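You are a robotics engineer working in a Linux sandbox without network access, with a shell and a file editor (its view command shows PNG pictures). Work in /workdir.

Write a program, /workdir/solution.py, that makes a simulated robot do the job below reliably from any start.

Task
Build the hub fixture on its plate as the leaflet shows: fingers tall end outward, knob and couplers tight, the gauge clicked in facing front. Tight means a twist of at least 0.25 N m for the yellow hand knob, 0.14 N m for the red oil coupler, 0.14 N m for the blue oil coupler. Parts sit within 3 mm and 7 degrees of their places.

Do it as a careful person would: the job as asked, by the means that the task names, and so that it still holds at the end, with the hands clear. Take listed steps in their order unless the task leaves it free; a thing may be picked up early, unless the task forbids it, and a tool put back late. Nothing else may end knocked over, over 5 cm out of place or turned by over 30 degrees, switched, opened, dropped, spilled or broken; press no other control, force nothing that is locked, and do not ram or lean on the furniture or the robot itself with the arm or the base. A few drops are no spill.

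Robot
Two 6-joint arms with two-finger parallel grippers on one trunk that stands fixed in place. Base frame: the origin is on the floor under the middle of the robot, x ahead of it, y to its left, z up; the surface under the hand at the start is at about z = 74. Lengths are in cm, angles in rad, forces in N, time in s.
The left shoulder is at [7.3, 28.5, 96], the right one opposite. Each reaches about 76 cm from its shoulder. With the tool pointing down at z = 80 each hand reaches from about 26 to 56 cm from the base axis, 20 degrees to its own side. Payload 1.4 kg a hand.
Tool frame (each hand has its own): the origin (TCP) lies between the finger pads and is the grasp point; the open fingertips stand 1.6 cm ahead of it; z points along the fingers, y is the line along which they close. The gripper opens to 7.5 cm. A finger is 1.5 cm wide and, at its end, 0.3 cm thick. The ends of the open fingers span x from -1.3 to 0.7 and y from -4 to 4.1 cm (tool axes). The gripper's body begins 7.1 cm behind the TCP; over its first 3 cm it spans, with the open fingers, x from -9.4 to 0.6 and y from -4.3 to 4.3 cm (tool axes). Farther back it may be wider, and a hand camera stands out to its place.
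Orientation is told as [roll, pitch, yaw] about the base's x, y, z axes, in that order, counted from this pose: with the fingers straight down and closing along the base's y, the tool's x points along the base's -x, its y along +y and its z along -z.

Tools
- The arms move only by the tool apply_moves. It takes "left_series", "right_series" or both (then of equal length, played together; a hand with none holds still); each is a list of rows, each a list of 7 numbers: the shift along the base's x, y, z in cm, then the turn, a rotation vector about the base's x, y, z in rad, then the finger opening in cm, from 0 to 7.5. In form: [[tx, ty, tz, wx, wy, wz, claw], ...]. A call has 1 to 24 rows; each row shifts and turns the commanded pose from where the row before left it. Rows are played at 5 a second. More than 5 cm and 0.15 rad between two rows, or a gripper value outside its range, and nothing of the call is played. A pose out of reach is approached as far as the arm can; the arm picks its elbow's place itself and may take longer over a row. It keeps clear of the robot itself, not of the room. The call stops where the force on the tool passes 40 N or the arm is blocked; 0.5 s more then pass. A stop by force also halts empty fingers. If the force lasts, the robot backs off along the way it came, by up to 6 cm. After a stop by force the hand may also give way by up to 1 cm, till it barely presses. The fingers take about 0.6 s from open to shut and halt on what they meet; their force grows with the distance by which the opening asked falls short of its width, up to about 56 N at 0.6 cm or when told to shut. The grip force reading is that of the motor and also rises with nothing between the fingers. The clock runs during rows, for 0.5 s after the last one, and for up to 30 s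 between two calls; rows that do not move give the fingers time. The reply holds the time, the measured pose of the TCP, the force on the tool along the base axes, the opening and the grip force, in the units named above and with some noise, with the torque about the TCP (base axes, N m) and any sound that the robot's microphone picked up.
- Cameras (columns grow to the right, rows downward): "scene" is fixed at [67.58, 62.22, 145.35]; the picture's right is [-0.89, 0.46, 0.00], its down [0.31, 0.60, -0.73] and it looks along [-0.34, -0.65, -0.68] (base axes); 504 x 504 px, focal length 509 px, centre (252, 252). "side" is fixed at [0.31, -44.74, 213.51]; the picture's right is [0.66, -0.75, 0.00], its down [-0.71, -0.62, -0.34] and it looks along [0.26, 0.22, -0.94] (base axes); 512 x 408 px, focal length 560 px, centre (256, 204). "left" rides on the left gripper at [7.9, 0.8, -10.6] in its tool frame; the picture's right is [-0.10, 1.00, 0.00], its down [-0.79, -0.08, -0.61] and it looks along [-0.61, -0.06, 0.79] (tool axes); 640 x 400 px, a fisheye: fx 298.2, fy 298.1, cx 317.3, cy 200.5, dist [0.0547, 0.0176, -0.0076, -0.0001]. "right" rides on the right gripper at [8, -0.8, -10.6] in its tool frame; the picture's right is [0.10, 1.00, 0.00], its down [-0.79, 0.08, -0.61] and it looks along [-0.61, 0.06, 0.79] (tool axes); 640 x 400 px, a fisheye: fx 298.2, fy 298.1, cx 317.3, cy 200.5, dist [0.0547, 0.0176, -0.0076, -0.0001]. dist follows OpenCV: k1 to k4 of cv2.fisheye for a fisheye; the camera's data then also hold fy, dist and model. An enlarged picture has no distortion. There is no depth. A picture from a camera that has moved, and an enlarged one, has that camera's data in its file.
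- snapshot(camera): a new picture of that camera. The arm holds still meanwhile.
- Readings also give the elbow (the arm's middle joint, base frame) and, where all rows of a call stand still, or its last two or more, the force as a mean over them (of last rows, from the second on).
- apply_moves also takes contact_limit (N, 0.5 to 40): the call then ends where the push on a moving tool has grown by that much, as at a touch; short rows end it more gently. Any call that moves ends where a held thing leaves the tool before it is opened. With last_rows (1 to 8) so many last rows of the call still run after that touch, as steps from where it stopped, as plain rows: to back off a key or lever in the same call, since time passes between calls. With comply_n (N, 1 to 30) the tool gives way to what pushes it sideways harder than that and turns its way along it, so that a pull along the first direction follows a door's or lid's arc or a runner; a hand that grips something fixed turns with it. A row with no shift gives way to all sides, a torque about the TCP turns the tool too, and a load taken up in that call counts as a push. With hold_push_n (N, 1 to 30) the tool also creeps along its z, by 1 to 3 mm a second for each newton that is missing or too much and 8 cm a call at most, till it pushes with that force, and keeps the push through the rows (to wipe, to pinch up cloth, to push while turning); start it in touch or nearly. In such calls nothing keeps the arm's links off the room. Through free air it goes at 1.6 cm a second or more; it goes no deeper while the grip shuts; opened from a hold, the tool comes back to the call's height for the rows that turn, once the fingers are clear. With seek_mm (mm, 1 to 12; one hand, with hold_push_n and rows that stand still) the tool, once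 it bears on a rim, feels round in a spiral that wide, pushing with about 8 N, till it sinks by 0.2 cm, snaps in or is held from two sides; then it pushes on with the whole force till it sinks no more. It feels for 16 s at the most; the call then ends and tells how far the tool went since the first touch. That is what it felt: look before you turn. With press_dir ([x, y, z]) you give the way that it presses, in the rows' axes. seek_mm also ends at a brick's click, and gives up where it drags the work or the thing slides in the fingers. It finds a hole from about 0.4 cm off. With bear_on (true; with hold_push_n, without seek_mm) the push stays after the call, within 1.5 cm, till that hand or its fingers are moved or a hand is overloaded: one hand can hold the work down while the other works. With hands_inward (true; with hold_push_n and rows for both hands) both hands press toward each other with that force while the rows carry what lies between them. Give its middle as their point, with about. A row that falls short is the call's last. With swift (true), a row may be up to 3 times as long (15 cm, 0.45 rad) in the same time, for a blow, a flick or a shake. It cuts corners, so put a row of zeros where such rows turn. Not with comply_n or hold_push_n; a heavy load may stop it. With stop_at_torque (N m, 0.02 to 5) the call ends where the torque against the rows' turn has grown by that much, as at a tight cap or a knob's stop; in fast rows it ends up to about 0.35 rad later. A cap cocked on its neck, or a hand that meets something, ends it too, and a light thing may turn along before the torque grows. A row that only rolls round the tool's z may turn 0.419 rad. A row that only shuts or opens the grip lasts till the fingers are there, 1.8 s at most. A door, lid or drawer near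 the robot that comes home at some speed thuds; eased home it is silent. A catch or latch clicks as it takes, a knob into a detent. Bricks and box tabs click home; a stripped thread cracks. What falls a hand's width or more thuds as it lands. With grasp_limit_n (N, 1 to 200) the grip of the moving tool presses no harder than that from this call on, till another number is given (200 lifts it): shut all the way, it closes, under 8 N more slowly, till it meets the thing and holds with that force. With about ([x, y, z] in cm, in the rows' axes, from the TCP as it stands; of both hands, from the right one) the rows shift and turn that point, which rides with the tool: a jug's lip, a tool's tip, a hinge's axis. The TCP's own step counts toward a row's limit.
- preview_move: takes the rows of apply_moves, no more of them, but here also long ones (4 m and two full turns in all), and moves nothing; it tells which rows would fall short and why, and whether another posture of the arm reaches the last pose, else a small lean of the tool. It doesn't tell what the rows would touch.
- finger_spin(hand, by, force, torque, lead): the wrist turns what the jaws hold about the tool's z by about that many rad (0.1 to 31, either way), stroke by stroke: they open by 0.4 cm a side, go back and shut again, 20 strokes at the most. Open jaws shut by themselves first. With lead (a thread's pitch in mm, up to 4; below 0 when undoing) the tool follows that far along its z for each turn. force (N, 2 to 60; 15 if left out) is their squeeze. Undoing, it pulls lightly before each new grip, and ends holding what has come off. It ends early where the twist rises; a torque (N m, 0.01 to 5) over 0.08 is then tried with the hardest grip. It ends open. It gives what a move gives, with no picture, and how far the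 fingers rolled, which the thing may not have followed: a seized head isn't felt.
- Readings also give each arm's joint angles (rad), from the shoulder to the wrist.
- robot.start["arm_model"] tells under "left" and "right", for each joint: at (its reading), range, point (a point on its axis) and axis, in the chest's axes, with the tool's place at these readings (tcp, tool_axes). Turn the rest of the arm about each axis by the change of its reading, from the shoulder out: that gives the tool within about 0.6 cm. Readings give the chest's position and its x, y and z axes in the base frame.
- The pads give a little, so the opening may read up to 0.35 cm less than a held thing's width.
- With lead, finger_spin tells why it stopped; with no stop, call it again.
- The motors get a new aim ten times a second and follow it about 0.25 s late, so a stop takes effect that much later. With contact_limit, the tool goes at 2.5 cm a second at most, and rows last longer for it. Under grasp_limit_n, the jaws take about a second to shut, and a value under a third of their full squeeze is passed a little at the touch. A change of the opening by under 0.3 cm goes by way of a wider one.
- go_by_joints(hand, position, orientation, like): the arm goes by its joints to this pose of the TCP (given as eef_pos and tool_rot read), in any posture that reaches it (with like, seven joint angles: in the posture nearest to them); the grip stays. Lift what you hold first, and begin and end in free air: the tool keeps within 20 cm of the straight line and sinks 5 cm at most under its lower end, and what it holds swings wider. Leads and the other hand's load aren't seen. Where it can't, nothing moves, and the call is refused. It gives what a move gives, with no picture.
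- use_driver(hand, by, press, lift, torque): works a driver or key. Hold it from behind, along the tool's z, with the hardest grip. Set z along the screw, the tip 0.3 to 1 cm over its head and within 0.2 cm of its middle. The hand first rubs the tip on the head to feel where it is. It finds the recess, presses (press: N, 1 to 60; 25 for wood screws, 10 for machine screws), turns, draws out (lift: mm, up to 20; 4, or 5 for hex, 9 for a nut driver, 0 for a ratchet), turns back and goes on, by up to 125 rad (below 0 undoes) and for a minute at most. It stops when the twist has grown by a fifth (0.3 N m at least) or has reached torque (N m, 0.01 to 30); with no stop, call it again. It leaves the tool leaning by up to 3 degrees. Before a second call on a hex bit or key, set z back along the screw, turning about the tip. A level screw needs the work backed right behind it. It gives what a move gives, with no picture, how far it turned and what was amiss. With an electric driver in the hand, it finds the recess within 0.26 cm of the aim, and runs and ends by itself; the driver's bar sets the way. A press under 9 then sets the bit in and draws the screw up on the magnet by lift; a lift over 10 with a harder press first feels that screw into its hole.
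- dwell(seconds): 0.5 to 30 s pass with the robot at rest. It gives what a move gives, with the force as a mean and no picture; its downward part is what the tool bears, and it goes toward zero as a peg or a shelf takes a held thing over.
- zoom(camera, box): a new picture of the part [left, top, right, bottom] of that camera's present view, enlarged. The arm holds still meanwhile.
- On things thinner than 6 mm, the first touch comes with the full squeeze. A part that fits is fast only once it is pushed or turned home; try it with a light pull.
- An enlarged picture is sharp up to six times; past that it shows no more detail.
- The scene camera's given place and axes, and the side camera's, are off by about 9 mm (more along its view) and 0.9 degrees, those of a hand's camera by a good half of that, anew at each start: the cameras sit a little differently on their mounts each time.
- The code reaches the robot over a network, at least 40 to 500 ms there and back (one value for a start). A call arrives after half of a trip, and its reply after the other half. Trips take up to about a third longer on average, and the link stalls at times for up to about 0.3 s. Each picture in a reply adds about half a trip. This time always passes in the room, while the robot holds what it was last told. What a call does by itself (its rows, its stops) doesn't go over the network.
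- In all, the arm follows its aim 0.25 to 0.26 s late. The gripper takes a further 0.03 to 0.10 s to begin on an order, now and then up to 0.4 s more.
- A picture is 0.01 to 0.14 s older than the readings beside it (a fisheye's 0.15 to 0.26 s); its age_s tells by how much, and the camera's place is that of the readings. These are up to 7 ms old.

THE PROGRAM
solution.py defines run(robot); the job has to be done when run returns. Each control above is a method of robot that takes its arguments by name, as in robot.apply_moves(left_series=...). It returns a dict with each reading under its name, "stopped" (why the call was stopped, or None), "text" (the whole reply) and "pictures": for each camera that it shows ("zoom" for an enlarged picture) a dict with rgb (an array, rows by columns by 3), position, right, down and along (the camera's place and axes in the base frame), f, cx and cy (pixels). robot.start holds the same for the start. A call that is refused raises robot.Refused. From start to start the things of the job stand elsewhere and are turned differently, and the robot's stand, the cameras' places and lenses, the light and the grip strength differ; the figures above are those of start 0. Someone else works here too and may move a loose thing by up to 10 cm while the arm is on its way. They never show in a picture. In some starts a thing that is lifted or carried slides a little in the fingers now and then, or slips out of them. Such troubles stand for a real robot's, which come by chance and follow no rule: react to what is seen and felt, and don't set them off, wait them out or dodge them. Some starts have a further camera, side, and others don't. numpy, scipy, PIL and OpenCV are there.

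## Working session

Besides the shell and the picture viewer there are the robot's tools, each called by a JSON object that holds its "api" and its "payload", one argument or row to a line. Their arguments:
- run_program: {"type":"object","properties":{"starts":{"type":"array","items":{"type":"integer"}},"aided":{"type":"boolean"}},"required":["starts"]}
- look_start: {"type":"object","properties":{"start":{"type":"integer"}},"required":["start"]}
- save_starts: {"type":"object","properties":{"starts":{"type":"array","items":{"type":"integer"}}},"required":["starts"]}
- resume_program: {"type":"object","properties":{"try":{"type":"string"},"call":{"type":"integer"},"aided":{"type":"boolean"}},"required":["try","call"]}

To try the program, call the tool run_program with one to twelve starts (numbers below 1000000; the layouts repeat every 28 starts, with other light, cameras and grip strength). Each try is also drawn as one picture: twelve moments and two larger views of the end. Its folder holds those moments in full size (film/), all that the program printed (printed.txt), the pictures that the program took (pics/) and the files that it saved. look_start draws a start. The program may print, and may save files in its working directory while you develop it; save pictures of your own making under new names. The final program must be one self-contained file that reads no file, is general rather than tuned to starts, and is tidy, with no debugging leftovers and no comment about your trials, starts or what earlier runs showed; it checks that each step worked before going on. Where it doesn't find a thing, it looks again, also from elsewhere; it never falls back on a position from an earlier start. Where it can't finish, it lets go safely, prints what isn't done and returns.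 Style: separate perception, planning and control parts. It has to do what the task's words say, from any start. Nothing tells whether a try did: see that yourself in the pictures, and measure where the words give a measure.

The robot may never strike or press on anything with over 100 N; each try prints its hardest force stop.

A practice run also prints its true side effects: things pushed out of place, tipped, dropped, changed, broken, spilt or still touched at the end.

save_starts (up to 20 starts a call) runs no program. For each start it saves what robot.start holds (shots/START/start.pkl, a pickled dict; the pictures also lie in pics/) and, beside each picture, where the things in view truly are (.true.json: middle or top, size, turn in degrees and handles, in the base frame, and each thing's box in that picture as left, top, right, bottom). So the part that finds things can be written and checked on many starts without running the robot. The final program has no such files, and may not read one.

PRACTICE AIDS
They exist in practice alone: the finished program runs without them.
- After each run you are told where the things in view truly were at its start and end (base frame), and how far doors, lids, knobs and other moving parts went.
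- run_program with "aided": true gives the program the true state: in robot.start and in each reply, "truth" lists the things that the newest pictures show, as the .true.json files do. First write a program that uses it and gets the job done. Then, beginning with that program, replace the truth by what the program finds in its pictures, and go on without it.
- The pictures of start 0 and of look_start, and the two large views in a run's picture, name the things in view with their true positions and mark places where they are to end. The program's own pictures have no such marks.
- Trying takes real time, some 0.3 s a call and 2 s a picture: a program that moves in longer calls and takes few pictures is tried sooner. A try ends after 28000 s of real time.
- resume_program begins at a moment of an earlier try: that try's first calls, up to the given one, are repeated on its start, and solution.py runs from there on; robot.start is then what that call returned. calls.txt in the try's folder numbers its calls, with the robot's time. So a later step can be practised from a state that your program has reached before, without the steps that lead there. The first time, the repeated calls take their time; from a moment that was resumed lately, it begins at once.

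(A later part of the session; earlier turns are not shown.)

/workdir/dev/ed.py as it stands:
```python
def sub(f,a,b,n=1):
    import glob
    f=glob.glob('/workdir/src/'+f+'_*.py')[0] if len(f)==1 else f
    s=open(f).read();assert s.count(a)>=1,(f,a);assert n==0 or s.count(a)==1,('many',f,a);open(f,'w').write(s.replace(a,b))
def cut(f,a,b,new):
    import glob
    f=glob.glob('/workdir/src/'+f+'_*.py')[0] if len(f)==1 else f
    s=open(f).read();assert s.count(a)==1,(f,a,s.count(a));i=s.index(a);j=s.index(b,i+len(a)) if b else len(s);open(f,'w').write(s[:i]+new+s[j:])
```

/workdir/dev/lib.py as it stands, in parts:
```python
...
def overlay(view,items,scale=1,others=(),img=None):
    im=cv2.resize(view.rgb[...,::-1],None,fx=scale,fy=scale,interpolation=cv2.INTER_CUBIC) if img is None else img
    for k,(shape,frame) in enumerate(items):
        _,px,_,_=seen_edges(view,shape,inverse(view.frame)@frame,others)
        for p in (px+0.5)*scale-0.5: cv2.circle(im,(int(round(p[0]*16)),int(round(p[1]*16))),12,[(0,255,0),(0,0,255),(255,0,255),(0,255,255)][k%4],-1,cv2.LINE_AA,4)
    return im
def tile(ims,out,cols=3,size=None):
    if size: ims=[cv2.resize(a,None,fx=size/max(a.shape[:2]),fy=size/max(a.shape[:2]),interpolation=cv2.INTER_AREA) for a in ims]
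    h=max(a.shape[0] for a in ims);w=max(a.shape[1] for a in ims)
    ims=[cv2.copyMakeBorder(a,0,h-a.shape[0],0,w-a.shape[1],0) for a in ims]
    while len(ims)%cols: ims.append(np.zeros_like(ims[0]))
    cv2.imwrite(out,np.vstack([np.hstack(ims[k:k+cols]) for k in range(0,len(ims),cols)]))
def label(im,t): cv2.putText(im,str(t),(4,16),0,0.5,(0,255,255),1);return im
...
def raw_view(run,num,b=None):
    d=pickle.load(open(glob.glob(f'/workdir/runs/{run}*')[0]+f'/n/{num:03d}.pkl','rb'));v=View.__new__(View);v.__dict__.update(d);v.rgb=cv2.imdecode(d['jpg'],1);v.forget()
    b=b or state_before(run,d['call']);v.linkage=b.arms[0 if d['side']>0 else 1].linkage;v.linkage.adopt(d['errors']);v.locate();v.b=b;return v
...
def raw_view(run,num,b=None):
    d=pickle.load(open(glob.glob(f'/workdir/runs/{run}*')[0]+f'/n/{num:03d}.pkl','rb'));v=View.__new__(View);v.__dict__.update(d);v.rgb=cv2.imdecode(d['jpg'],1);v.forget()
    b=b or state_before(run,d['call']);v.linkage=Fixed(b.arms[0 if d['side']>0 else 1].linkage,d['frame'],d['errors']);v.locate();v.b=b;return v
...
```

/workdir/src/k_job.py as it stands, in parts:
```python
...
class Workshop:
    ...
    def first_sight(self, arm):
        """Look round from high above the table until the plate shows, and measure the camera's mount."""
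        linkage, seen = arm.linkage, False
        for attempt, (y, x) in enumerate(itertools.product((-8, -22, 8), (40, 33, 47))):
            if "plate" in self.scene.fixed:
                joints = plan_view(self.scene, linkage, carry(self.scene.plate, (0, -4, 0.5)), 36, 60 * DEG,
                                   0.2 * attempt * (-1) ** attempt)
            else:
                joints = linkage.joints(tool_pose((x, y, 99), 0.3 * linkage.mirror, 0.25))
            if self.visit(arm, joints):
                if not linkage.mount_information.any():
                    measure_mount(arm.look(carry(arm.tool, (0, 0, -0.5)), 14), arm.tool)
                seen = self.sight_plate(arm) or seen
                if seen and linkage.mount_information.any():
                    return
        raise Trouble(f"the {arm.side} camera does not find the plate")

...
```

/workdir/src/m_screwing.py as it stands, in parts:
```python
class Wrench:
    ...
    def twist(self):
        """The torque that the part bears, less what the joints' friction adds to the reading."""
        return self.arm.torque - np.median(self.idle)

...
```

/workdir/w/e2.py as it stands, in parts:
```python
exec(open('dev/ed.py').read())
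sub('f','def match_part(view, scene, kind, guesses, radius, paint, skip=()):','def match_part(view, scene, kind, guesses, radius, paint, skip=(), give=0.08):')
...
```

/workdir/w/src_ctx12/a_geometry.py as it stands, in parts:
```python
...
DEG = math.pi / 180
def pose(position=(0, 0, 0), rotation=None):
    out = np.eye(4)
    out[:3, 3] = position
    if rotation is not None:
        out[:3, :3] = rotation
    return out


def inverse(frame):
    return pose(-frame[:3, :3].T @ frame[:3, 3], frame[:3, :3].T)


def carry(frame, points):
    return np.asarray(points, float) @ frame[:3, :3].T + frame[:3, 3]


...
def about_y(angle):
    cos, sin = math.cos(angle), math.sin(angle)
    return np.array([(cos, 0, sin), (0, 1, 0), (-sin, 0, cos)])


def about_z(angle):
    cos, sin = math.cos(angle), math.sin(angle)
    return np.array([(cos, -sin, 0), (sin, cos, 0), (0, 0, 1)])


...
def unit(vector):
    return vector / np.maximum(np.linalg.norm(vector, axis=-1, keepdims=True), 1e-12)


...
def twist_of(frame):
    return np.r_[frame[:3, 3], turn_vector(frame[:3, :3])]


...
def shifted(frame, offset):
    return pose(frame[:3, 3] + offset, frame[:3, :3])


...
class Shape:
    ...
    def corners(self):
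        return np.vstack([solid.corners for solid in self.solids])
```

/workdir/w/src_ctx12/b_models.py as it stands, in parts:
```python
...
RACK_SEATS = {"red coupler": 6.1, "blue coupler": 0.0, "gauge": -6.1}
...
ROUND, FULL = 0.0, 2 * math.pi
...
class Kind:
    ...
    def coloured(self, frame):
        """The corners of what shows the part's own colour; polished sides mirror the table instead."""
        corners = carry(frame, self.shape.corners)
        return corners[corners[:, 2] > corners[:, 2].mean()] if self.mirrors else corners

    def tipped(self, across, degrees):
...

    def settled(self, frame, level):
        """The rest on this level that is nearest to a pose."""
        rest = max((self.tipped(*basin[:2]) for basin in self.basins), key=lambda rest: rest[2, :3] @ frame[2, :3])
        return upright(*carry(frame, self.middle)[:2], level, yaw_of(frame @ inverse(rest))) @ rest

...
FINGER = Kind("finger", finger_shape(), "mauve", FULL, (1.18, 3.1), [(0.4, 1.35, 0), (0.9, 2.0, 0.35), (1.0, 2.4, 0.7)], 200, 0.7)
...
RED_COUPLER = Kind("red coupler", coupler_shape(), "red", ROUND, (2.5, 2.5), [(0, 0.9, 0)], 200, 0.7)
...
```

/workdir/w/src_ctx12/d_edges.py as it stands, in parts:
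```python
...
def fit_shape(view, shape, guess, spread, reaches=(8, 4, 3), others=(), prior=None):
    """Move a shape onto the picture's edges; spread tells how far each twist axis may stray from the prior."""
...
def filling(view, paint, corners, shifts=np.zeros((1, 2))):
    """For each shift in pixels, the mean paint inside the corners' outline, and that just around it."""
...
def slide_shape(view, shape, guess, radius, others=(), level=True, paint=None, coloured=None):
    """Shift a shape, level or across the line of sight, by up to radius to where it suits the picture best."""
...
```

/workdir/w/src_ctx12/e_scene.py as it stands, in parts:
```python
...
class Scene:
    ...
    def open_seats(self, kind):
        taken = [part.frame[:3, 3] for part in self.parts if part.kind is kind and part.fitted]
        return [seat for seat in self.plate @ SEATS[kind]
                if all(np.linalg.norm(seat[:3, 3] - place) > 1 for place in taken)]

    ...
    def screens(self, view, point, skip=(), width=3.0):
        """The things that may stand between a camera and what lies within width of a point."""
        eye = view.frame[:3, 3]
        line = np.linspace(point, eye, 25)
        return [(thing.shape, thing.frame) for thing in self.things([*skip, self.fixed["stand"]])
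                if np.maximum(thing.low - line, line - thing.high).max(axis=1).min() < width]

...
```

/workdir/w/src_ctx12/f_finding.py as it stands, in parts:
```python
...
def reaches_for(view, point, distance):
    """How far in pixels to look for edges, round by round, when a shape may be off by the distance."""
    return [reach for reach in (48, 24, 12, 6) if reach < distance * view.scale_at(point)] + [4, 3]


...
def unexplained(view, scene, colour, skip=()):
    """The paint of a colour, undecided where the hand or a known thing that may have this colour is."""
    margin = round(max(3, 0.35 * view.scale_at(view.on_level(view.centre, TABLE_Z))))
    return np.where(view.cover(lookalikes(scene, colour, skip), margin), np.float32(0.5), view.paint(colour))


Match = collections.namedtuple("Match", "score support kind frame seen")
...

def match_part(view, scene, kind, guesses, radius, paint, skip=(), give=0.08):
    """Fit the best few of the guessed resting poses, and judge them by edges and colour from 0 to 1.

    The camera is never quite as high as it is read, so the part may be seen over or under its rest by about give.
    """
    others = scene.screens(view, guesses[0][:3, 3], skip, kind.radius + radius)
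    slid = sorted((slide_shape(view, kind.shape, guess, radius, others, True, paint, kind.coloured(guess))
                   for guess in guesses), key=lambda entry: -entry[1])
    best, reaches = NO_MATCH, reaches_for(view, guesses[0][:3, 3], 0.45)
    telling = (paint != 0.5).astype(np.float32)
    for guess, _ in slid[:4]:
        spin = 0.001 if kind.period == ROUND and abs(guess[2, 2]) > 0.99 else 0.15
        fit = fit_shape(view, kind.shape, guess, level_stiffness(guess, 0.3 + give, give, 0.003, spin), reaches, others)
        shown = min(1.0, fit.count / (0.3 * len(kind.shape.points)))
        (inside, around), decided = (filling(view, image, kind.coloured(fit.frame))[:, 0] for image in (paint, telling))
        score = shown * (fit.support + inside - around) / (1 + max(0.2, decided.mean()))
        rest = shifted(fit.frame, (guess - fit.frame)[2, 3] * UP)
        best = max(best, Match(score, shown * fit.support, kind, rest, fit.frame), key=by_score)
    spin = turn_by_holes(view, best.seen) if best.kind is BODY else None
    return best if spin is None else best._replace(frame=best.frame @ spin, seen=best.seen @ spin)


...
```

View /workdir/w/a.png

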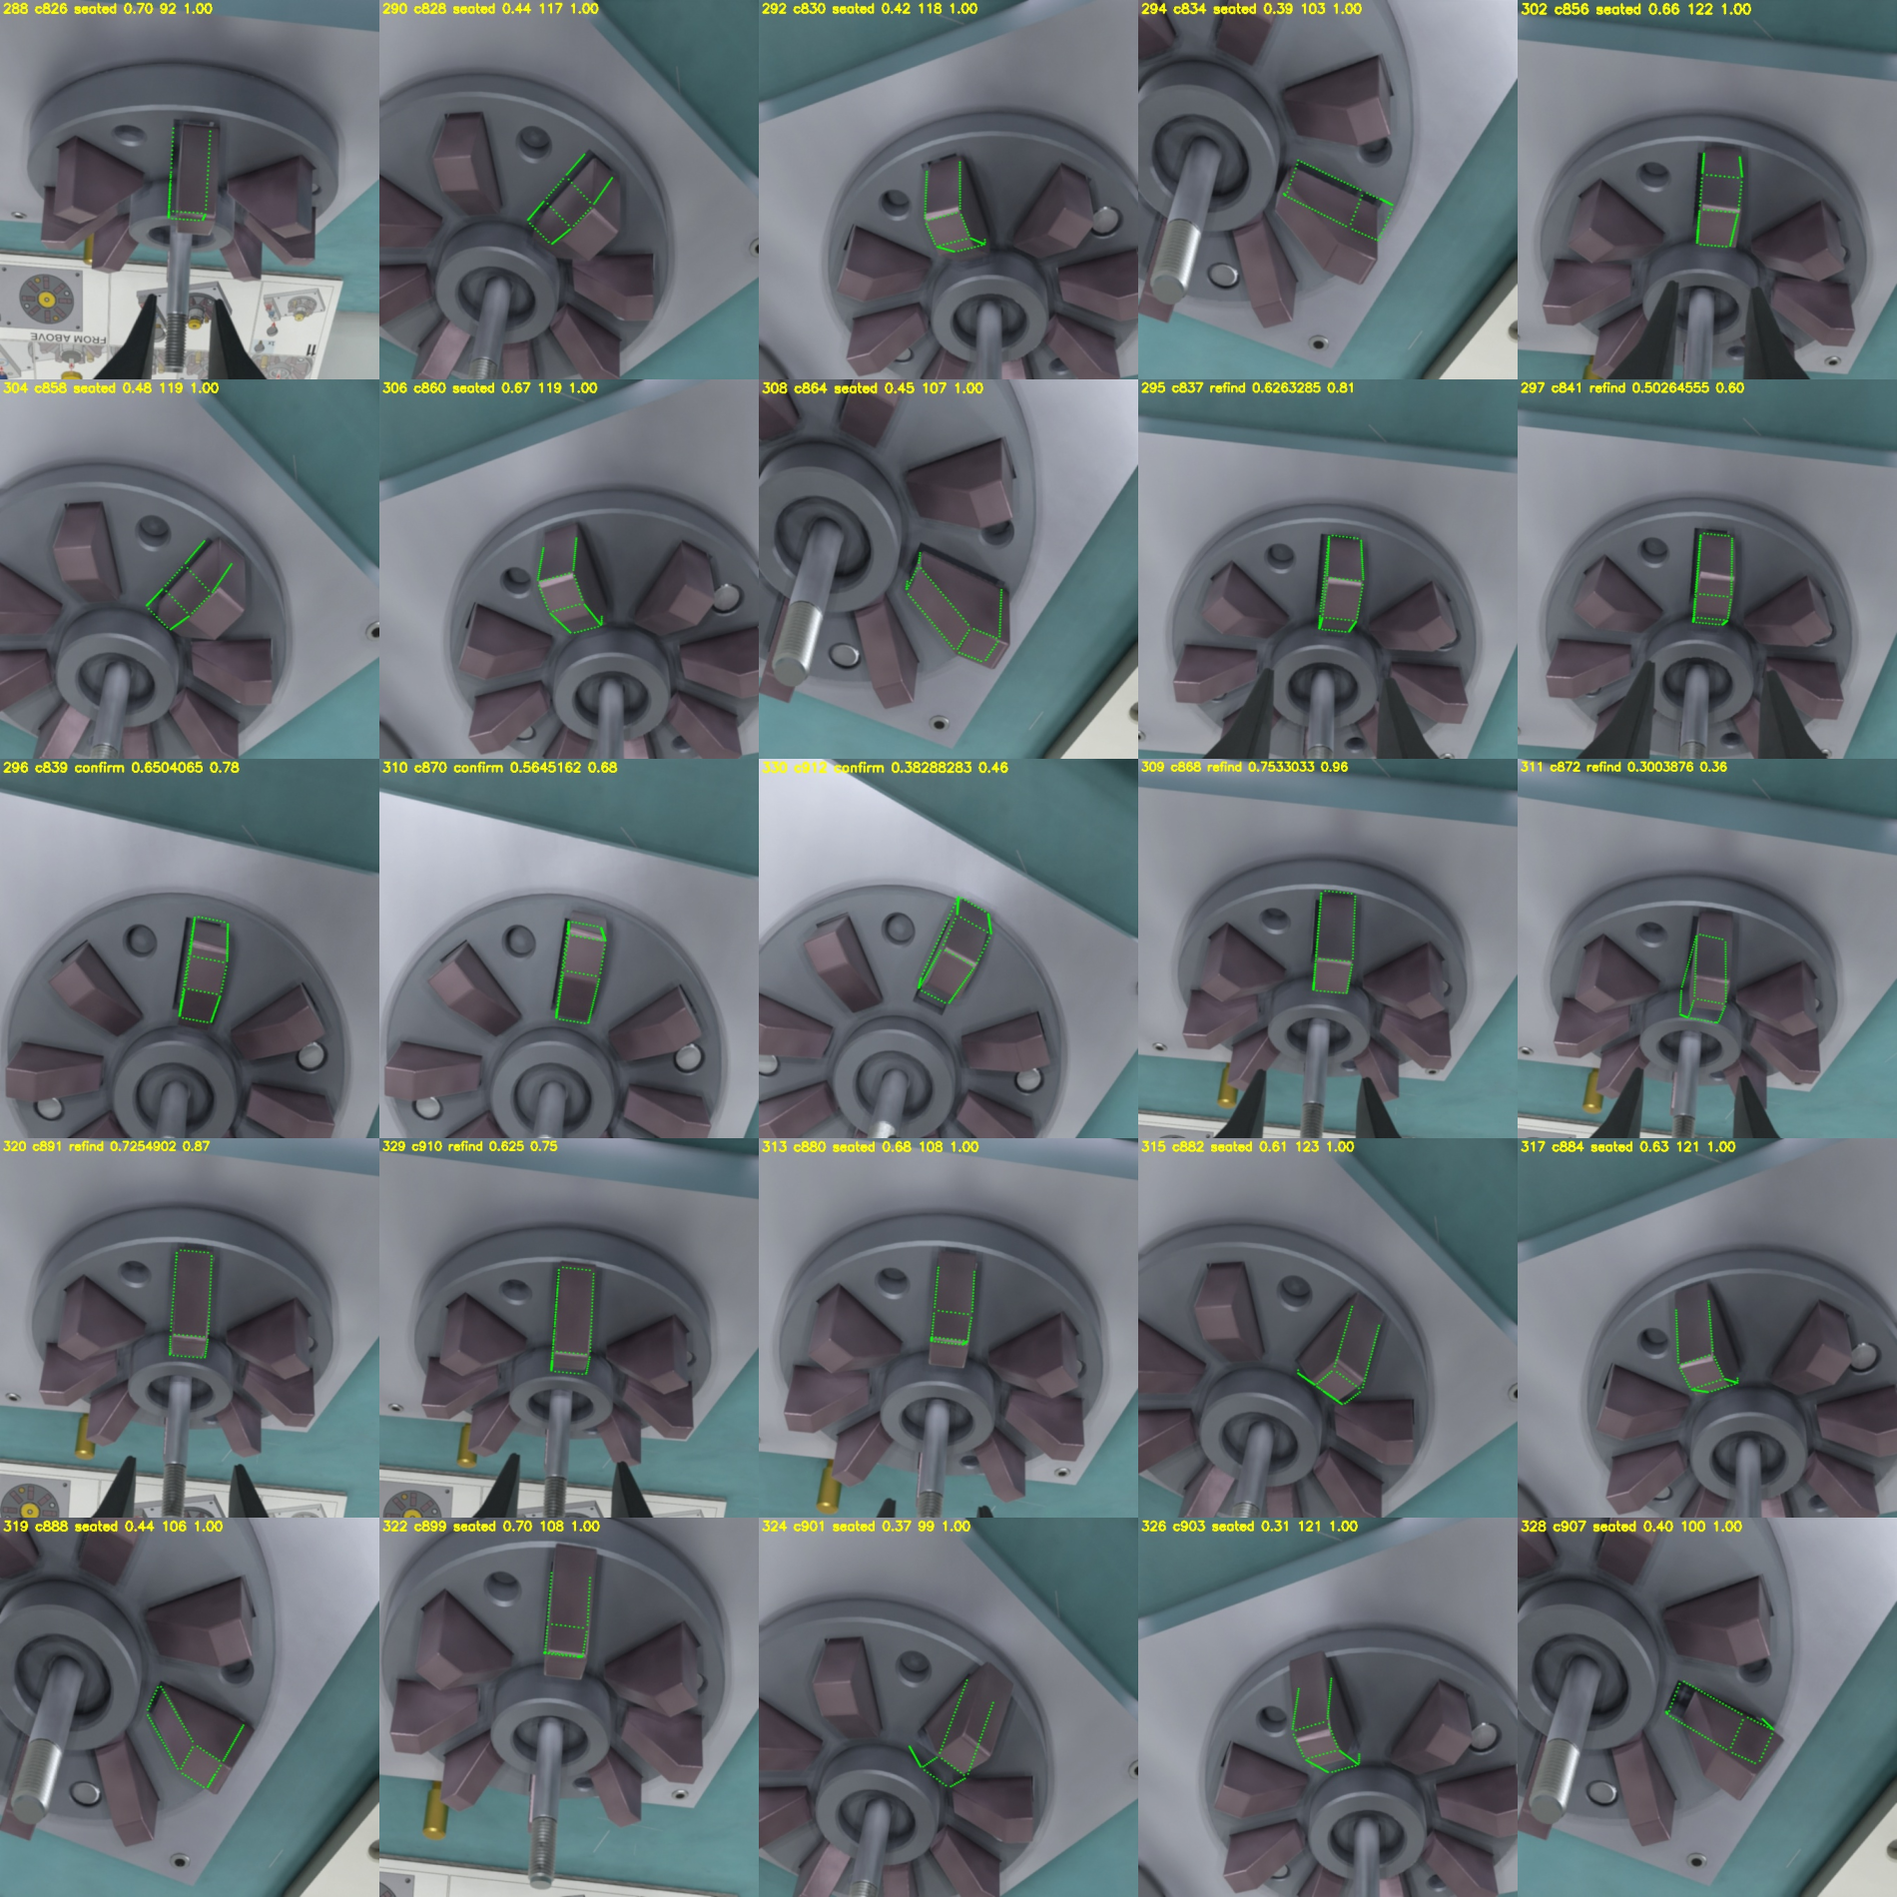

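```bash
cd /workdir && cp -r src w/src_ctx13 && python - <<'EOF'
exec(open('dev/ed.py').read())
sub('k','itertools.product((-8, -22, 8), (40, 33, 47))','itertools.product((-8, -22, 2, -34), (40, 33))')
sub('b','''        corners = carry(frame, self.shape.corners)
        return corners[corners[:, 2] > corners[:, 2].mean()] if self.mirrors else corners
''','''        corners = carry(frame, self.shape.solids[0].corners if self.name in RACK_SEATS else self.shape.corners)
        return corners[corners[:, 2] > corners[:, 2].mean()] if self.mirrors else corners
''')
sub('b','''    def settled(self, frame, level):''','''    def attitudes(self):
        """Poses that come near each way in which it can be turned in the air, with its middle at the origin."""
        step = (22.5 if self.period > 1 else 15) * DEG
        for tip in np.arange(0, (0.51 if self.flips else 1.01) * math.pi, step):
            yaws = np.linspace(0, FULL, max(1, round(FULL * math.sin(tip) / step)), endpoint=False)
            for yaw, spin in itertools.product(yaws, np.arange(0, max(self.period, 0.01), step)):
                yield pose(rotation=about_z(yaw) @ about_y(tip) @ about_z(spin)) @ pose(-self.middle)

    def settled(self, frame, level):''')
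sub('f','''def match_part(view, scene''','''def judge(view, kind, fit, paint):
    """How well a fitted part suits a picture, from 0 to 1: by its edges and its colour, and by its edges alone."""
    shown = min(1.0, fit.count / (0.3 * len(kind.shape.points)))
    (inside, around), decided = (filling(view, image, kind.coloured(fit.frame))[:, 0]
                                 for image in (paint, (paint != 0.5).astype(np.float32)))
    return shown * (fit.support + inside - around) / (1 + max(0.2, decided.mean())), shown * fit.support


def match_part(view, scene''')
sub('f','''"""Fit the best few of the guessed resting poses, and judge them by edges and colour from 0 to 1.''','''"""The best fit of the best few of the guessed resting poses.''')
sub('f','''    telling = (paint != 0.5).astype(np.float32)
''','')
cut('f','''        shown = min(1.0, fit.count / (0.3 * len(kind.shape.points)))
        (inside, around), decided = (filling(view, image, kind.coloured(fit.frame))[:, 0] for image in (paint, telling))''','''        rest = shifted(fit.frame''','')
sub('f','Match(score, shown * fit.support, kind, rest, fit.frame)','Match(*judge(view, kind, fit, paint), kind, rest, fit.frame)')
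EOF
cat dev/ed.py; sed -n '/^def match_part/,/^def rematch/p' src/f_finding.py
cat > w/mt.py <<'EOF'
def agreed(frame, fits):
    """The pose on which fits from several views agree, each of them as far as it is sure."""
    weights = [np.linalg.inv(np.linalg.inv(fit.information + 1e-3 * np.eye(6)) + np.diag([0.02] * 3 + [1e-4] * 3))
               if fit.count else np.zeros((6, 6)) for fit in fits]
    pull = sum(weight @ twist_of(inverse(frame) @ fit.frame) for weight, fit in zip(weights, fits))
    return frame @ twist(np.linalg.solve(sum(weights) + np.eye(6), pull))

def match_tumbled(views, scene, kind, point, skip=(), N=16):
    sights = [(view, unexplained(view, scene, kind.colour, skip), scene.screens(view, point, skip, kind.radius + 2))
              for view in views]

    def slid(frame, radius):
        frames, scores = zip(*(slide_shape(view, kind.shape, frame, radius, others, False, paint, kind.coloured(frame))
                               for view, paint, others in sights))
        shifts = np.array([(moved - frame)[:3, 3] for moved in frames])
        rays = unit(np.array([carry(moved, kind.middle) - view.frame[:3, 3] for moved, view in zip(frames, views)]))
        across = np.eye(3) - rays[:, :, None] * rays[:, None]
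        shift = np.linalg.solve(across.sum(axis=0) + 0.01 * np.eye(3), np.einsum("vij,vj->i", across, shifts))
        miss = np.linalg.norm(np.einsum("vij,vj->vi", across, shifts - shift), axis=1).max()
        return np.mean(scores) - 0.15 * miss, shifted(frame, shift)

    def fitted(frame):
        for swing, off in ((0.15, 0.7), (0.08, 0.4), (0.005, 0.4)):
            fits = [fit_shape(view, kind.shape, frame, [0.25] * 3 + [swing] * 3, reaches_for(view, point, off), others)
                    for view, _, others in sights]
            frame = agreed(frame, fits)
        score, support = np.mean([judge(view, kind, fit, paint) for fit, (view, paint, _) in zip(fits, sights)], axis=0)
        return Match(score, support, kind, frame, [f.frame for f in fits])

    t=time.time()
    guesses = sorted((slid(shifted(attitude, point), 2.0) for attitude in kind.attitudes()), key=lambda entry: -entry[0])
    t1=time.time()
    guesses = sorted((slid(frame, 0.6) for _, frame in guesses[:5 * N]), key=lambda entry: -entry[0])
    ms=[fitted(frame) for _, frame in guesses[:N]]
    print('time',t1-t,time.time()-t1)
    for k,m in sorted(enumerate(ms),key=lambda e:-e[1].score)[:6]: print('  ',k,'%.2f | %.2f %.2f'%(guesses[k][0],m.score,m.support),carry(m.frame,kind.middle),m.frame[2,:3])
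    return max(ms, key=by_score)
EOF
cat > w/t2.py <<'EOF'
exec(open('/workdir/dev/lib.py').read());exec(open('/workdir/w/mt.py').read())
ims=[]
for run,ns,kind in [('047_start115',(290,292,294),FINGER),('047_start115',(304,306,308),FINGER),('047_start115',(315,317,319),FINGER),('047_start115',(324,326,328),FINGER),('047_start115',(324,326),FINGER)]:
    V=[raw_view(run,n) for n in ns];sc=V[0].b.scene
    sc.parts=[p for p in sc.parts if p.fitted or p.kind is not kind]
    point=carry(sc.open_seats(kind)[0],kind.middle)
    m=match_tumbled(V,sc,kind,point)
    for v,f in zip(V,m.seen): ims.append(label(overlay(v,[(kind.shape,f)]),'%.2f'%m.score))
tile(ims,'/workdir/w/a.png',6,320)
EOF
cd w; timeout 550 python t2.py
```

```text
def sub(f,a,b,n=1):
    import glob
    f=glob.glob('/workdir/src/'+f+'_*.py')[0] if len(f)==1 else f
    s=open(f).read();assert s.count(a)>=1,(f,a);assert n==0 or s.count(a)==1,('many',f,a);open(f,'w').write(s.replace(a,b))
def cut(f,a,b,new):
    import glob
    f=glob.glob('/workdir/src/'+f+'_*.py')[0] if len(f)==1 else f
    s=open(f).read();assert s.count(a)==1,(f,a,s.count(a));i=s.index(a);j=s.index(b,i+len(a)) if b else len(s);open(f,'w').write(s[:i]+new+s[j:])
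def match_part(view, scene, kind, guesses, radius, paint, skip=(), give=0.08):
    """The best fit of the best few of the guessed resting poses.

    The camera is never quite as high as it is read, so the part may be seen over or under its rest by about give.
    """
    others = scene.screens(view, guesses[0][:3, 3], skip, kind.radius + radius)
    slid = sorted((slide_shape(view, kind.shape, guess, radius, others, True, paint, kind.coloured(guess))
                   for guess in guesses), key=lambda entry: -entry[1])
    best, reaches = NO_MATCH, reaches_for(view, guesses[0][:3, 3], 0.45)
    for guess, _ in slid[:4]:
        spin = 0.001 if kind.period == ROUND and abs(guess[2, 2]) > 0.99 else 0.15
        fit = fit_shape(view, kind.shape, guess, level_stiffness(guess, 0.3 + give, give, 0.003, spin), reaches, others)
        rest = shifted(fit.frame, (guess - fit.frame)[2, 3] * UP)
        best = max(best, Match(*judge(view, kind, fit, paint), kind, rest, fit.frame), key=by_score)
    spin = turn_by_holes(view, best.seen) if best.kind is BODY else None
    return best if spin is None else best._replace(frame=best.frame @ spin, seen=best.seen @ spin)


def rematch(view, scene, part):
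time 44.842798709869385 6.457288980484009
   0 0.64 | 0.67 0.81 [ 42.576 -15.429  78.878] [-1.     0.008 -0.002]
   12 0.47 | 0.48 0.57 [ 42.556 -15.53   76.142] [ 1.    -0.005 -0.026]
   10 0.48 | 0.37 0.44 [ 42.323 -13.828  77.009] [ 0.026 -0.707 -0.707]
   1 0.56 | 0.36 0.43 [ 42.88  -16.716  77.342] [-0.531  0.664  0.527]
   14 0.46 | 0.32 0.39 [ 42.284 -17.124  77.273] [ 0.118 -0.992  0.044]
   9 0.48 | 0.29 0.35 [ 42.606 -16.954  77.175] [-0.259 -0.684  0.682]
time 39.25853729248047 6.628306150436401
   3 0.52 | 0.47 0.56 [ 42.032 -15.651  79.324] [-0.006 -0.012  1.   ]
   5 0.50 | 0.39 0.47 [ 42.795 -13.972  77.426] [-0.132 -0.953  0.273]
   14 0.46 | 0.36 0.44 [ 42.317 -13.899  77.048] [ 0.083 -0.72  -0.689]
   6 0.50 | 0.34 0.41 [ 42.905 -13.972  77.325] [-0.388  0.918  0.085]
   0 0.57 | 0.31 0.37 [ 42.57  -14.089  76.692] [ 0.468  0.883 -0.025]
   10 0.46 | 0.31 0.37 [ 43.06  -13.795  77.211] [-0.195 -0.756  0.625]
time 40.80753755569458 6.747146368026733
   0 0.64 | 0.73 0.88 [ 42.407 -15.706  78.535] [-0.95   0.002 -0.313]
   4 0.56 | 0.47 0.56 [ 41.525 -15.788  78.861] [ 0.453 -0.006  0.892]
   11 0.49 | 0.33 0.39 [ 42.664 -14.044  77.29 ] [-0.015 -0.966  0.26 ]
   9 0.50 | 0.31 0.37 [ 42.958 -13.768  77.25 ] [-0.073 -0.726  0.684]
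   14 0.46 | 0.29 0.35 [ 42.401 -15.57   77.268] [ 0.84  -0.408  0.357]
   7 0.54 | 0.28 0.33 [ 42.877 -16.815  76.611] [0.841 0.337 0.423]
time 40.678205728530884 5.908724069595337
   1 0.65 | 0.62 0.74 [ 42.045 -15.678  78.55 ] [-0.936 -0.009 -0.352]
   2 0.59 | 0.53 0.64 [ 41.176 -15.715  78.873] [ 0.394 -0.008  0.919]
   6 0.52 | 0.47 0.56 [ 41.758 -15.744  78.686] [ 0.365 -0.007 -0.931]
   13 0.46 | 0.44 0.53 [ 41.352 -15.794  78.965] [-0.943  0.021 -0.333]
   4 0.54 | 0.41 0.49 [ 41.904 -15.795  79.065] [ 0.325 -0.026  0.945]
   14 0.46 | 0.34 0.41 [ 42.023 -15.416  77.247] [ 0.857  0.457 -0.238]
time 25.88764476776123 4.008259534835815
   2 0.64 | 0.68 0.82 [ 42.126 -15.669  78.508] [-0.931  0.004 -0.366]
   4 0.61 | 0.56 0.67 [ 41.208 -15.674  78.79 ] [0.379 0.002 0.926]
   10 0.55 | 0.40 0.48 [ 41.981 -15.651  78.776] [ 0.315 -0.011  0.949]
   5 0.61 | 0.33 0.40 [ 43.593 -14.382  76.825] [-0.676  0.665 -0.316]
   9 0.57 | 0.32 0.38 [ 41.966 -16.61   77.317] [0.873 0.289 0.393]
   13 0.53 | 0.30 0.36 [ 42.735 -15.514  76.888] [ 0.559  0.243 -0.793]
```

View /workdir/w/a.png

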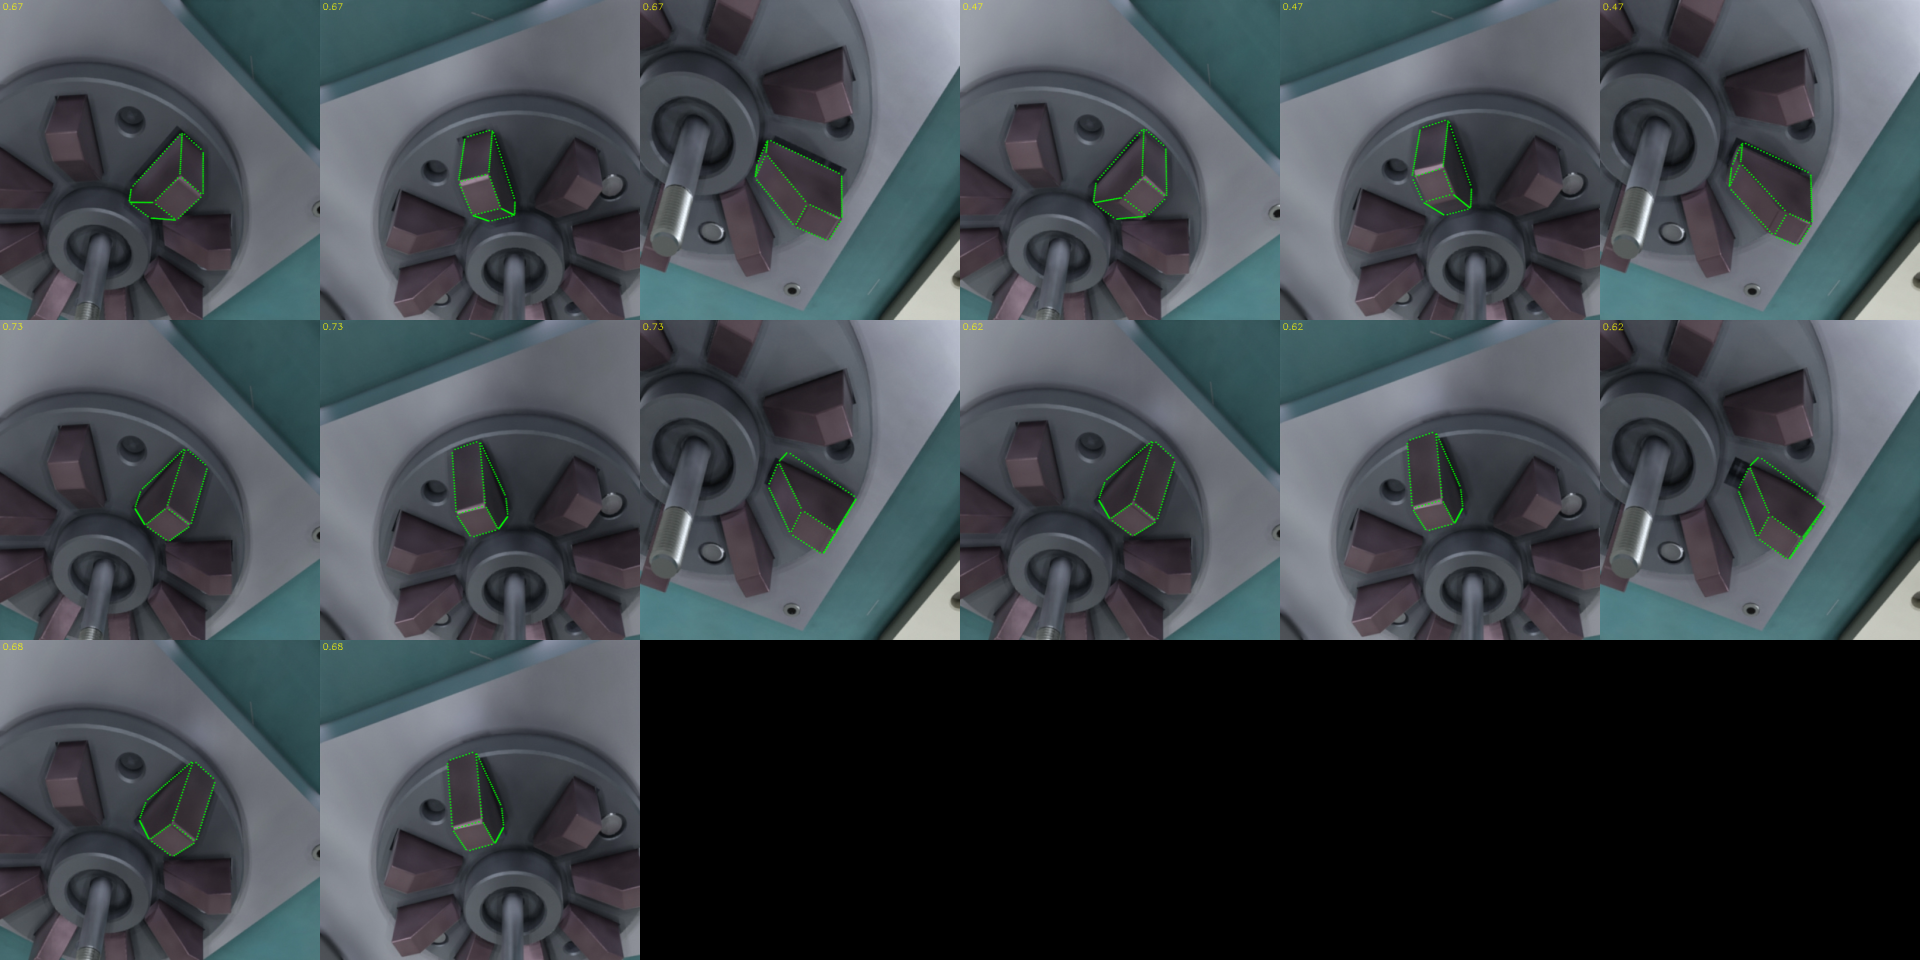

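```bash
cd /workdir/w && python - <<'EOF'
s=open('mt.py').read()
s=s.replace('''    def slid(frame, radius):
        frames, scores = zip(*(slide_shape(view, kind.shape, frame, radius, others, False, paint, kind.coloured(frame))
                               for view, paint, others in sights))''','''    def slid(frame, radius):
        frames, scores = zip(*(slide_shape(view, kind.shape, frame, radius, (), False, paint, kind.coloured(frame))
                               for view, paint, _ in sights))''')
open('mt.py','w').write(s)
EOF
timeout 550 python t2.py; python - <<'EOF'
exec(open('/workdir/dev/lib.py').read())
for n in range(195,226):
    try:
        d=pickle.load(open(f'/workdir/runs/047_start113/n/{n:03d}.pkl','rb'));f=glob.glob(f'/workdir/runs/047_start113/n/{n:03d}_*')[0]
        print(n,d['call'],f.split('/')[-1],d['frame'][:3,3],d['frames'][0][:3,3] if d['frames'] and d['frames'][0] is not None else None)
    except Exception as e: print(n,e)
EOF
```

```text
time 41.12406396865845 6.526676177978516
   0 0.65 | 0.67 0.81 [ 42.576 -15.429  78.878] [-1.     0.008 -0.002]
   2 0.48 | 0.44 0.52 [ 42.553 -15.455  79.091] [ 1.    -0.012 -0.   ]
   3 0.48 | 0.39 0.47 [ 42.39  -15.394  78.757] [ 0.028  0.026 -0.999]
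   6 0.44 | 0.38 0.45 [ 42.346 -15.435  78.844] [-0.034 -0.031 -0.999]
   1 0.54 | 0.35 0.43 [ 42.469 -15.508  78.993] [ 0.002 -0.005  1.   ]
   5 0.46 | 0.30 0.36 [ 42.649 -15.407  77.764] [-0.036 -0.908 -0.417]
time 40.53386569023132 7.736217737197876
   0 0.66 | 0.76 0.91 [ 42.204 -15.468  78.904] [-1.     0.009  0.   ]
   2 0.51 | 0.45 0.55 [ 42.05  -15.493  78.875] [ 0.004  0.017 -1.   ]
   1 0.55 | 0.45 0.54 [ 42.037 -15.649  79.289] [ 0.001 -0.011  1.   ]
   3 0.49 | 0.39 0.46 [ 42.2   -15.489  78.958] [ 1.    -0.009 -0.021]
   12 0.43 | 0.32 0.36 [ 41.601 -15.589  79.315] [-0.92   0.017  0.393]
   8 0.45 | 0.32 0.38 [ 41.371 -15.775  77.509] [0.879 0.288 0.38 ]
time 41.097232818603516 6.689655542373657
   0 0.63 | 0.74 0.89 [ 42.407 -15.705  78.535] [-0.949  0.002 -0.314]
   7 0.47 | 0.70 0.84 [ 42.393 -15.721  78.576] [-0.955 -0.002 -0.296]
   4 0.54 | 0.55 0.66 [ 42.208 -15.752  78.523] [ 0.314 -0.004 -0.949]
   3 0.56 | 0.51 0.62 [ 42.354 -15.749  78.665] [ 0.947 -0.001 -0.321]
   1 0.60 | 0.46 0.56 [ 41.522 -15.788  78.864] [ 0.452 -0.006  0.892]
   2 0.57 | 0.43 0.51 [ 42.246 -15.736  78.75 ] [ 0.312 -0.033  0.949]
time 37.140684604644775 6.048337936401367
   0 0.66 | 0.63 0.75 [ 42.041 -15.688  78.577] [-0.935 -0.007 -0.354]
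   1 0.59 | 0.53 0.64 [ 41.176 -15.716  78.876] [ 0.394 -0.009  0.919]
   4 0.53 | 0.46 0.55 [ 41.758 -15.746  78.69 ] [ 0.364 -0.008 -0.931]
   5 0.50 | 0.44 0.53 [ 41.351 -15.795  78.969] [-0.942  0.021 -0.334]
   2 0.56 | 0.43 0.51 [ 41.985 -15.761  78.897] [ 0.939  0.002 -0.344]
   6 0.50 | 0.41 0.46 [ 41.298 -15.698  78.527] [ 0.373  0.014 -0.928]
time 23.292314052581787 3.810288429260254
   0 0.67 | 0.70 0.84 [ 42.171 -15.661  78.36 ] [-0.918  0.002 -0.396]
   3 0.51 | 0.63 0.76 [ 42.002 -15.676  78.55 ] [-0.9    0.002 -0.437]
   1 0.59 | 0.57 0.68 [ 41.208 -15.675  78.789] [0.378 0.001 0.926]
   9 0.46 | 0.49 0.59 [ 41.288 -15.632  79.112] [-0.945 -0.023 -0.325]
   5 0.49 | 0.42 0.50 [ 41.93  -15.724  78.755] [ 0.66  -0.067  0.748]
   2 0.58 | 0.41 0.49 [ 41.97  -15.647  78.794] [ 0.315 -0.012  0.949]
195 651 195_refind.jpg [ 18.667 -34.351  94.903] [ 26.426 -36.198  76.198]
196 656 196_held.jpg [ 18.756 -34.216  94.726] [ 26.524 -36.173  81.919]
197 662 197_scan.jpg [ 24.078 -36.112 106.22 ] [ 20.947 -51.381  75.304]
198 663 198_scan.jpg [ 24.078 -36.112 106.22 ] [ 34.349 -32.259  79.401]
199 664 199_scan.jpg [ 24.078 -36.112 106.23 ] [ 35.031 -33.271  79.763]
200 666 200_inspect.jpg [ 18.093 -45.147 101.994] [ 21.161 -51.358  75.355]
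201 669 201_scan.jpg [ 26.159 -27.32  101.066] [ 20.577 -51.397  75.313]
202 670 202_scan.jpg [ 26.159 -27.32  101.066] [ 33.947 -29.919  79.403]
203 672 203_inspect.jpg [ 17.763 -45.213 101.742] [ 21.114 -51.429  75.356]
204 675 204_scan.jpg [ 31.382 -27.278 106.163] [ 36.4   -30.251  79.787]
205 678 205_scan.jpg [ 31.014 -45.98  106.24 ] [ 33.854 -32.413  79.781]
206 681 206_scan.jpg [ 16.712 -44.852 106.467] [ 22.48  -50.363  74.89 ]
207 683 207_inspect.jpg [ 18.729 -45.889  97.93 ] [ 22.878 -50.382  77.604]
208 700 208_scan.jpg [ 22.729 -30.549 106.45 ] [ 22.254 -49.787  74.906]
209 701 209_scan.jpg [ 22.739 -30.559 106.46 ] [ 33.855 -30.151  79.784]
210 703 210_inspect.jpg [ 18.513 -45.678  98.221] [ 22.859 -50.446  77.607]
211 706 211_scan.jpg [ 36.181 -41.92  101.727] [ 37.175 -33.127  79.793]
212 711 212_scan.jpg [ 35.611 -55.631 100.64 ] [ 35.229 -32.241  79.784]
213 717 213_scan.jpg [ 20.715 -54.882 106.297] [ 22.825 -50.803  74.904]
214 721 214_refind.jpg [ 27.932 -44.873  93.323] [ 23.102 -50.123  74.75 ]
215 724 215_refind.jpg [ 28.66  -48.152  94.643] [ 23.308 -50.316  75.005]
216 732 216_refind.jpg [ 31.163 -45.301  92.046] [ 22.167 -49.114  77.599]
217 734 217_confirm.jpg [ 18.666 -44.897 102.957] [ 22.488 -48.924  74.891]
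218 737 218_refind.jpg [ 30.246 -44.131  92.303] [ 22.84  -48.827  74.869]
219 745 219_refind.jpg [ 10.076 -49.132  88.501] [ 21.678 -49.931  74.826]
220 747 220_confirm.jpg [ 17.716 -45.708  97.402] [ 22.597 -49.839  74.883]
221 749 221_refind.jpg [ 10.029 -46.811  87.233] [ 21.304 -49.617  74.772]
222 758 222_refind.jpg [ 30.325 -44.929  92.267] [ 22.431 -50.109  74.795]
223 760 223_confirm.jpg [ 16.611 -42.721  96.092] [ 22.171 -49.692  74.779]
224 763 224_refind.jpg [ 24.76  -44.285  94.533] [ 22.492 -49.657  74.961]
225 770 225_refind.jpg [  9.897 -46.672  87.058] [ 21.867 -51.787  75.346]
```

```bash
cd /workdir/w && cat > t3.py <<'EOF'
exec(open('/workdir/dev/lib.py').read());exec(open('/workdir/w/mt.py').read())
import cProfile,pstats
V=[raw_view('047_start115',n) for n in (324,326)];sc=V[0].b.scene;kind=FINGER
sc.parts=[p for p in sc.parts if p.fitted or p.kind is not kind]
point=carry(sc.open_seats(kind)[0],kind.middle)
cProfile.run('m=match_tumbled(V,sc,kind,point)','p.out')
pstats.Stats('p.out').sort_stats('tottime').print_stats(12)
ims=[]
for run,ns,kind,pt in [('047_start113',(200,201,208),RED_COUPLER,(22.5,-50.5,75.5)),('047_start113',(213,214,217),RED_COUPLER,(22.5,-50.5,75.5)),('047_start113',(218,220,221),RED_COUPLER,(22.5,-50.5,75.5)),('047_start113',(198,202,205),RED_COUPLER,(34.5,-31,79.5))]:
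    V=[raw_view(run,n) for n in ns];sc=V[0].b.scene
    sc.parts=[p for p in sc.parts if p.fitted or p.kind is not kind]
    m=match_tumbled(V,sc,kind,np.array(pt))
    for v,f in zip(V,m.seen): ims.append(label(overlay(v,[(kind.shape,f)]),'%.2f'%m.score))
tile(ims,'/workdir/w/a.png',6,320)
EOF
timeout 550 python t3.py | cut -c1-150
```

```text
time 30.141119718551636 5.971731424331665
   0 0.67 | 0.70 0.84 [ 42.171 -15.661  78.36 ] [-0.918  0.002 -0.396]
   3 0.51 | 0.63 0.76 [ 42.002 -15.676  78.55 ] [-0.9    0.002 -0.437]
   1 0.59 | 0.57 0.68 [ 41.208 -15.675  78.789] [0.378 0.001 0.926]
   9 0.46 | 0.49 0.59 [ 41.288 -15.632  79.112] [-0.945 -0.023 -0.325]
   5 0.49 | 0.42 0.50 [ 41.93  -15.724  78.755] [ 0.66  -0.067  0.748]
   2 0.58 | 0.41 0.49 [ 41.97  -15.647  78.794] [ 0.315 -0.012  0.949]
Tue Dec 22 04:02:13 2026    p.out

         2732505 function calls (2732461 primitive calls) in 36.238 seconds

   Ordered by: internal time
   List reduced from 296 to 12 due to restriction <12>

   ncalls  tottime  percall  cumtime  percall filename:lineno(function)
     2784    7.835    0.003   30.975    0.011 <string>:884(slide_shape)
    10560    7.333    0.001    7.333    0.001 {remap}
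    54112    3.823    0.000    5.234    0.000 <string>:140(hides)
     2848    3.004    0.001    8.996    0.003 <string>:872(filling)
   206133    1.830    0.000    1.830    0.000 {method 'reduce' of 'numpy.ufunc' objects}
    38778    1.216    0.000    1.216    0.000 {method 'astype' of 'numpy.ndarray' objects}
    28774    0.557    0.000    0.582    0.000 <string>:33(carry)
    18795    0.477    0.000    0.477    0.000 <string>:747(pixels)
     3200    0.450    0.000    7.374    0.002 <string>:820(seen_edges)
    21634    0.436    0.000    0.896    0.000 <string>:29(inverse)


time 6.990642070770264 10.77071738243103
   0 1.11 | 0.70 0.51 [ 22.51  -50.531  75.539] [ 0.187 -0.982 -0.025]
   1 1.08 | 0.63 0.46 [ 22.39  -50.315  75.773] [-0.975 -0.213  0.07 ]
   3 1.03 | 0.63 0.51 [ 22.479 -50.445  75.515] [-0.983  0.183 -0.027]
   5 1.00 | 0.62 0.46 [ 22.46  -50.129  75.941] [ 0.315  0.948 -0.052]
   9 0.94 | 0.62 0.39 [ 22.231 -50.603  75.676] [-0.846  0.491  0.206]
   6 0.99 | 0.61 0.43 [ 22.505 -50.272  75.804] [-0.943  0.295 -0.154]
time 7.739522933959961 10.712304592132568
   7 0.89 | 0.63 0.59 [ 22.89  -50.554  75.698] [-0.898 -0.435  0.072]
   4 0.91 | 0.60 0.55 [ 22.872 -50.58   75.667] [-0.989  0.134 -0.056]
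   10 0.87 | 0.57 0.47 [ 22.896 -50.465  75.354] [-0.92  -0.362  0.15 ]
   1 0.96 | 0.57 0.48 [ 22.839 -50.587  75.565] [-0.99   0.133  0.054]
   12 0.86 | 0.54 0.41 [ 22.768 -50.521  75.653] [-0.571 -0.817 -0.078]
   3 0.91 | 0.54 0.45 [ 22.89  -50.533  75.925] [-0.883  0.447 -0.143]
time 8.56534457206726 10.199231386184692
   0 0.93 | 0.53 0.46 [ 22.489 -49.895  76.116] [-0.987  0.163 -0.013]
   9 0.81 | 0.45 0.33 [ 22.69  -49.829  76.028] [-0.343  0.919  0.195]
   2 0.87 | 0.45 0.38 [ 22.555 -49.754  76.109] [-0.93   0.331  0.157]
   14 0.79 | 0.45 0.38 [ 22.329 -49.794  76.405] [-0.92  -0.278 -0.276]
   5 0.83 | 0.43 0.38 [ 22.284 -49.932  76.283] [-0.689 -0.489 -0.535]
   15 0.79 | 0.42 0.35 [ 22.712 -49.777  75.912] [-0.954 -0.253 -0.158]
time 6.583608388900757 6.43753719329834
   14 0.74 | 0.19 0.31 [ 35.347 -31.322  78.873] [-0.699  0.058  0.713]
   4 0.79 | 0.12 0.14 [ 35.338 -30.568  77.978] [-0.262 -0.003  0.965]
   15 0.74 | 0.08 0.11 [ 35.69  -30.41   78.405] [-0.585  0.003 -0.811]
   12 0.75 | 0.07 0.09 [ 36.057 -30.447  77.584] [-0.801 -0.061  0.595]
   5 0.79 | 0.07 0.14 [ 35.427 -31.275  78.686] [-0.682 -0.002  0.731]
   7 0.77 | 0.06 0.14 [ 35.664 -30.649  77.652] [-0.297  0.013  0.955]
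```

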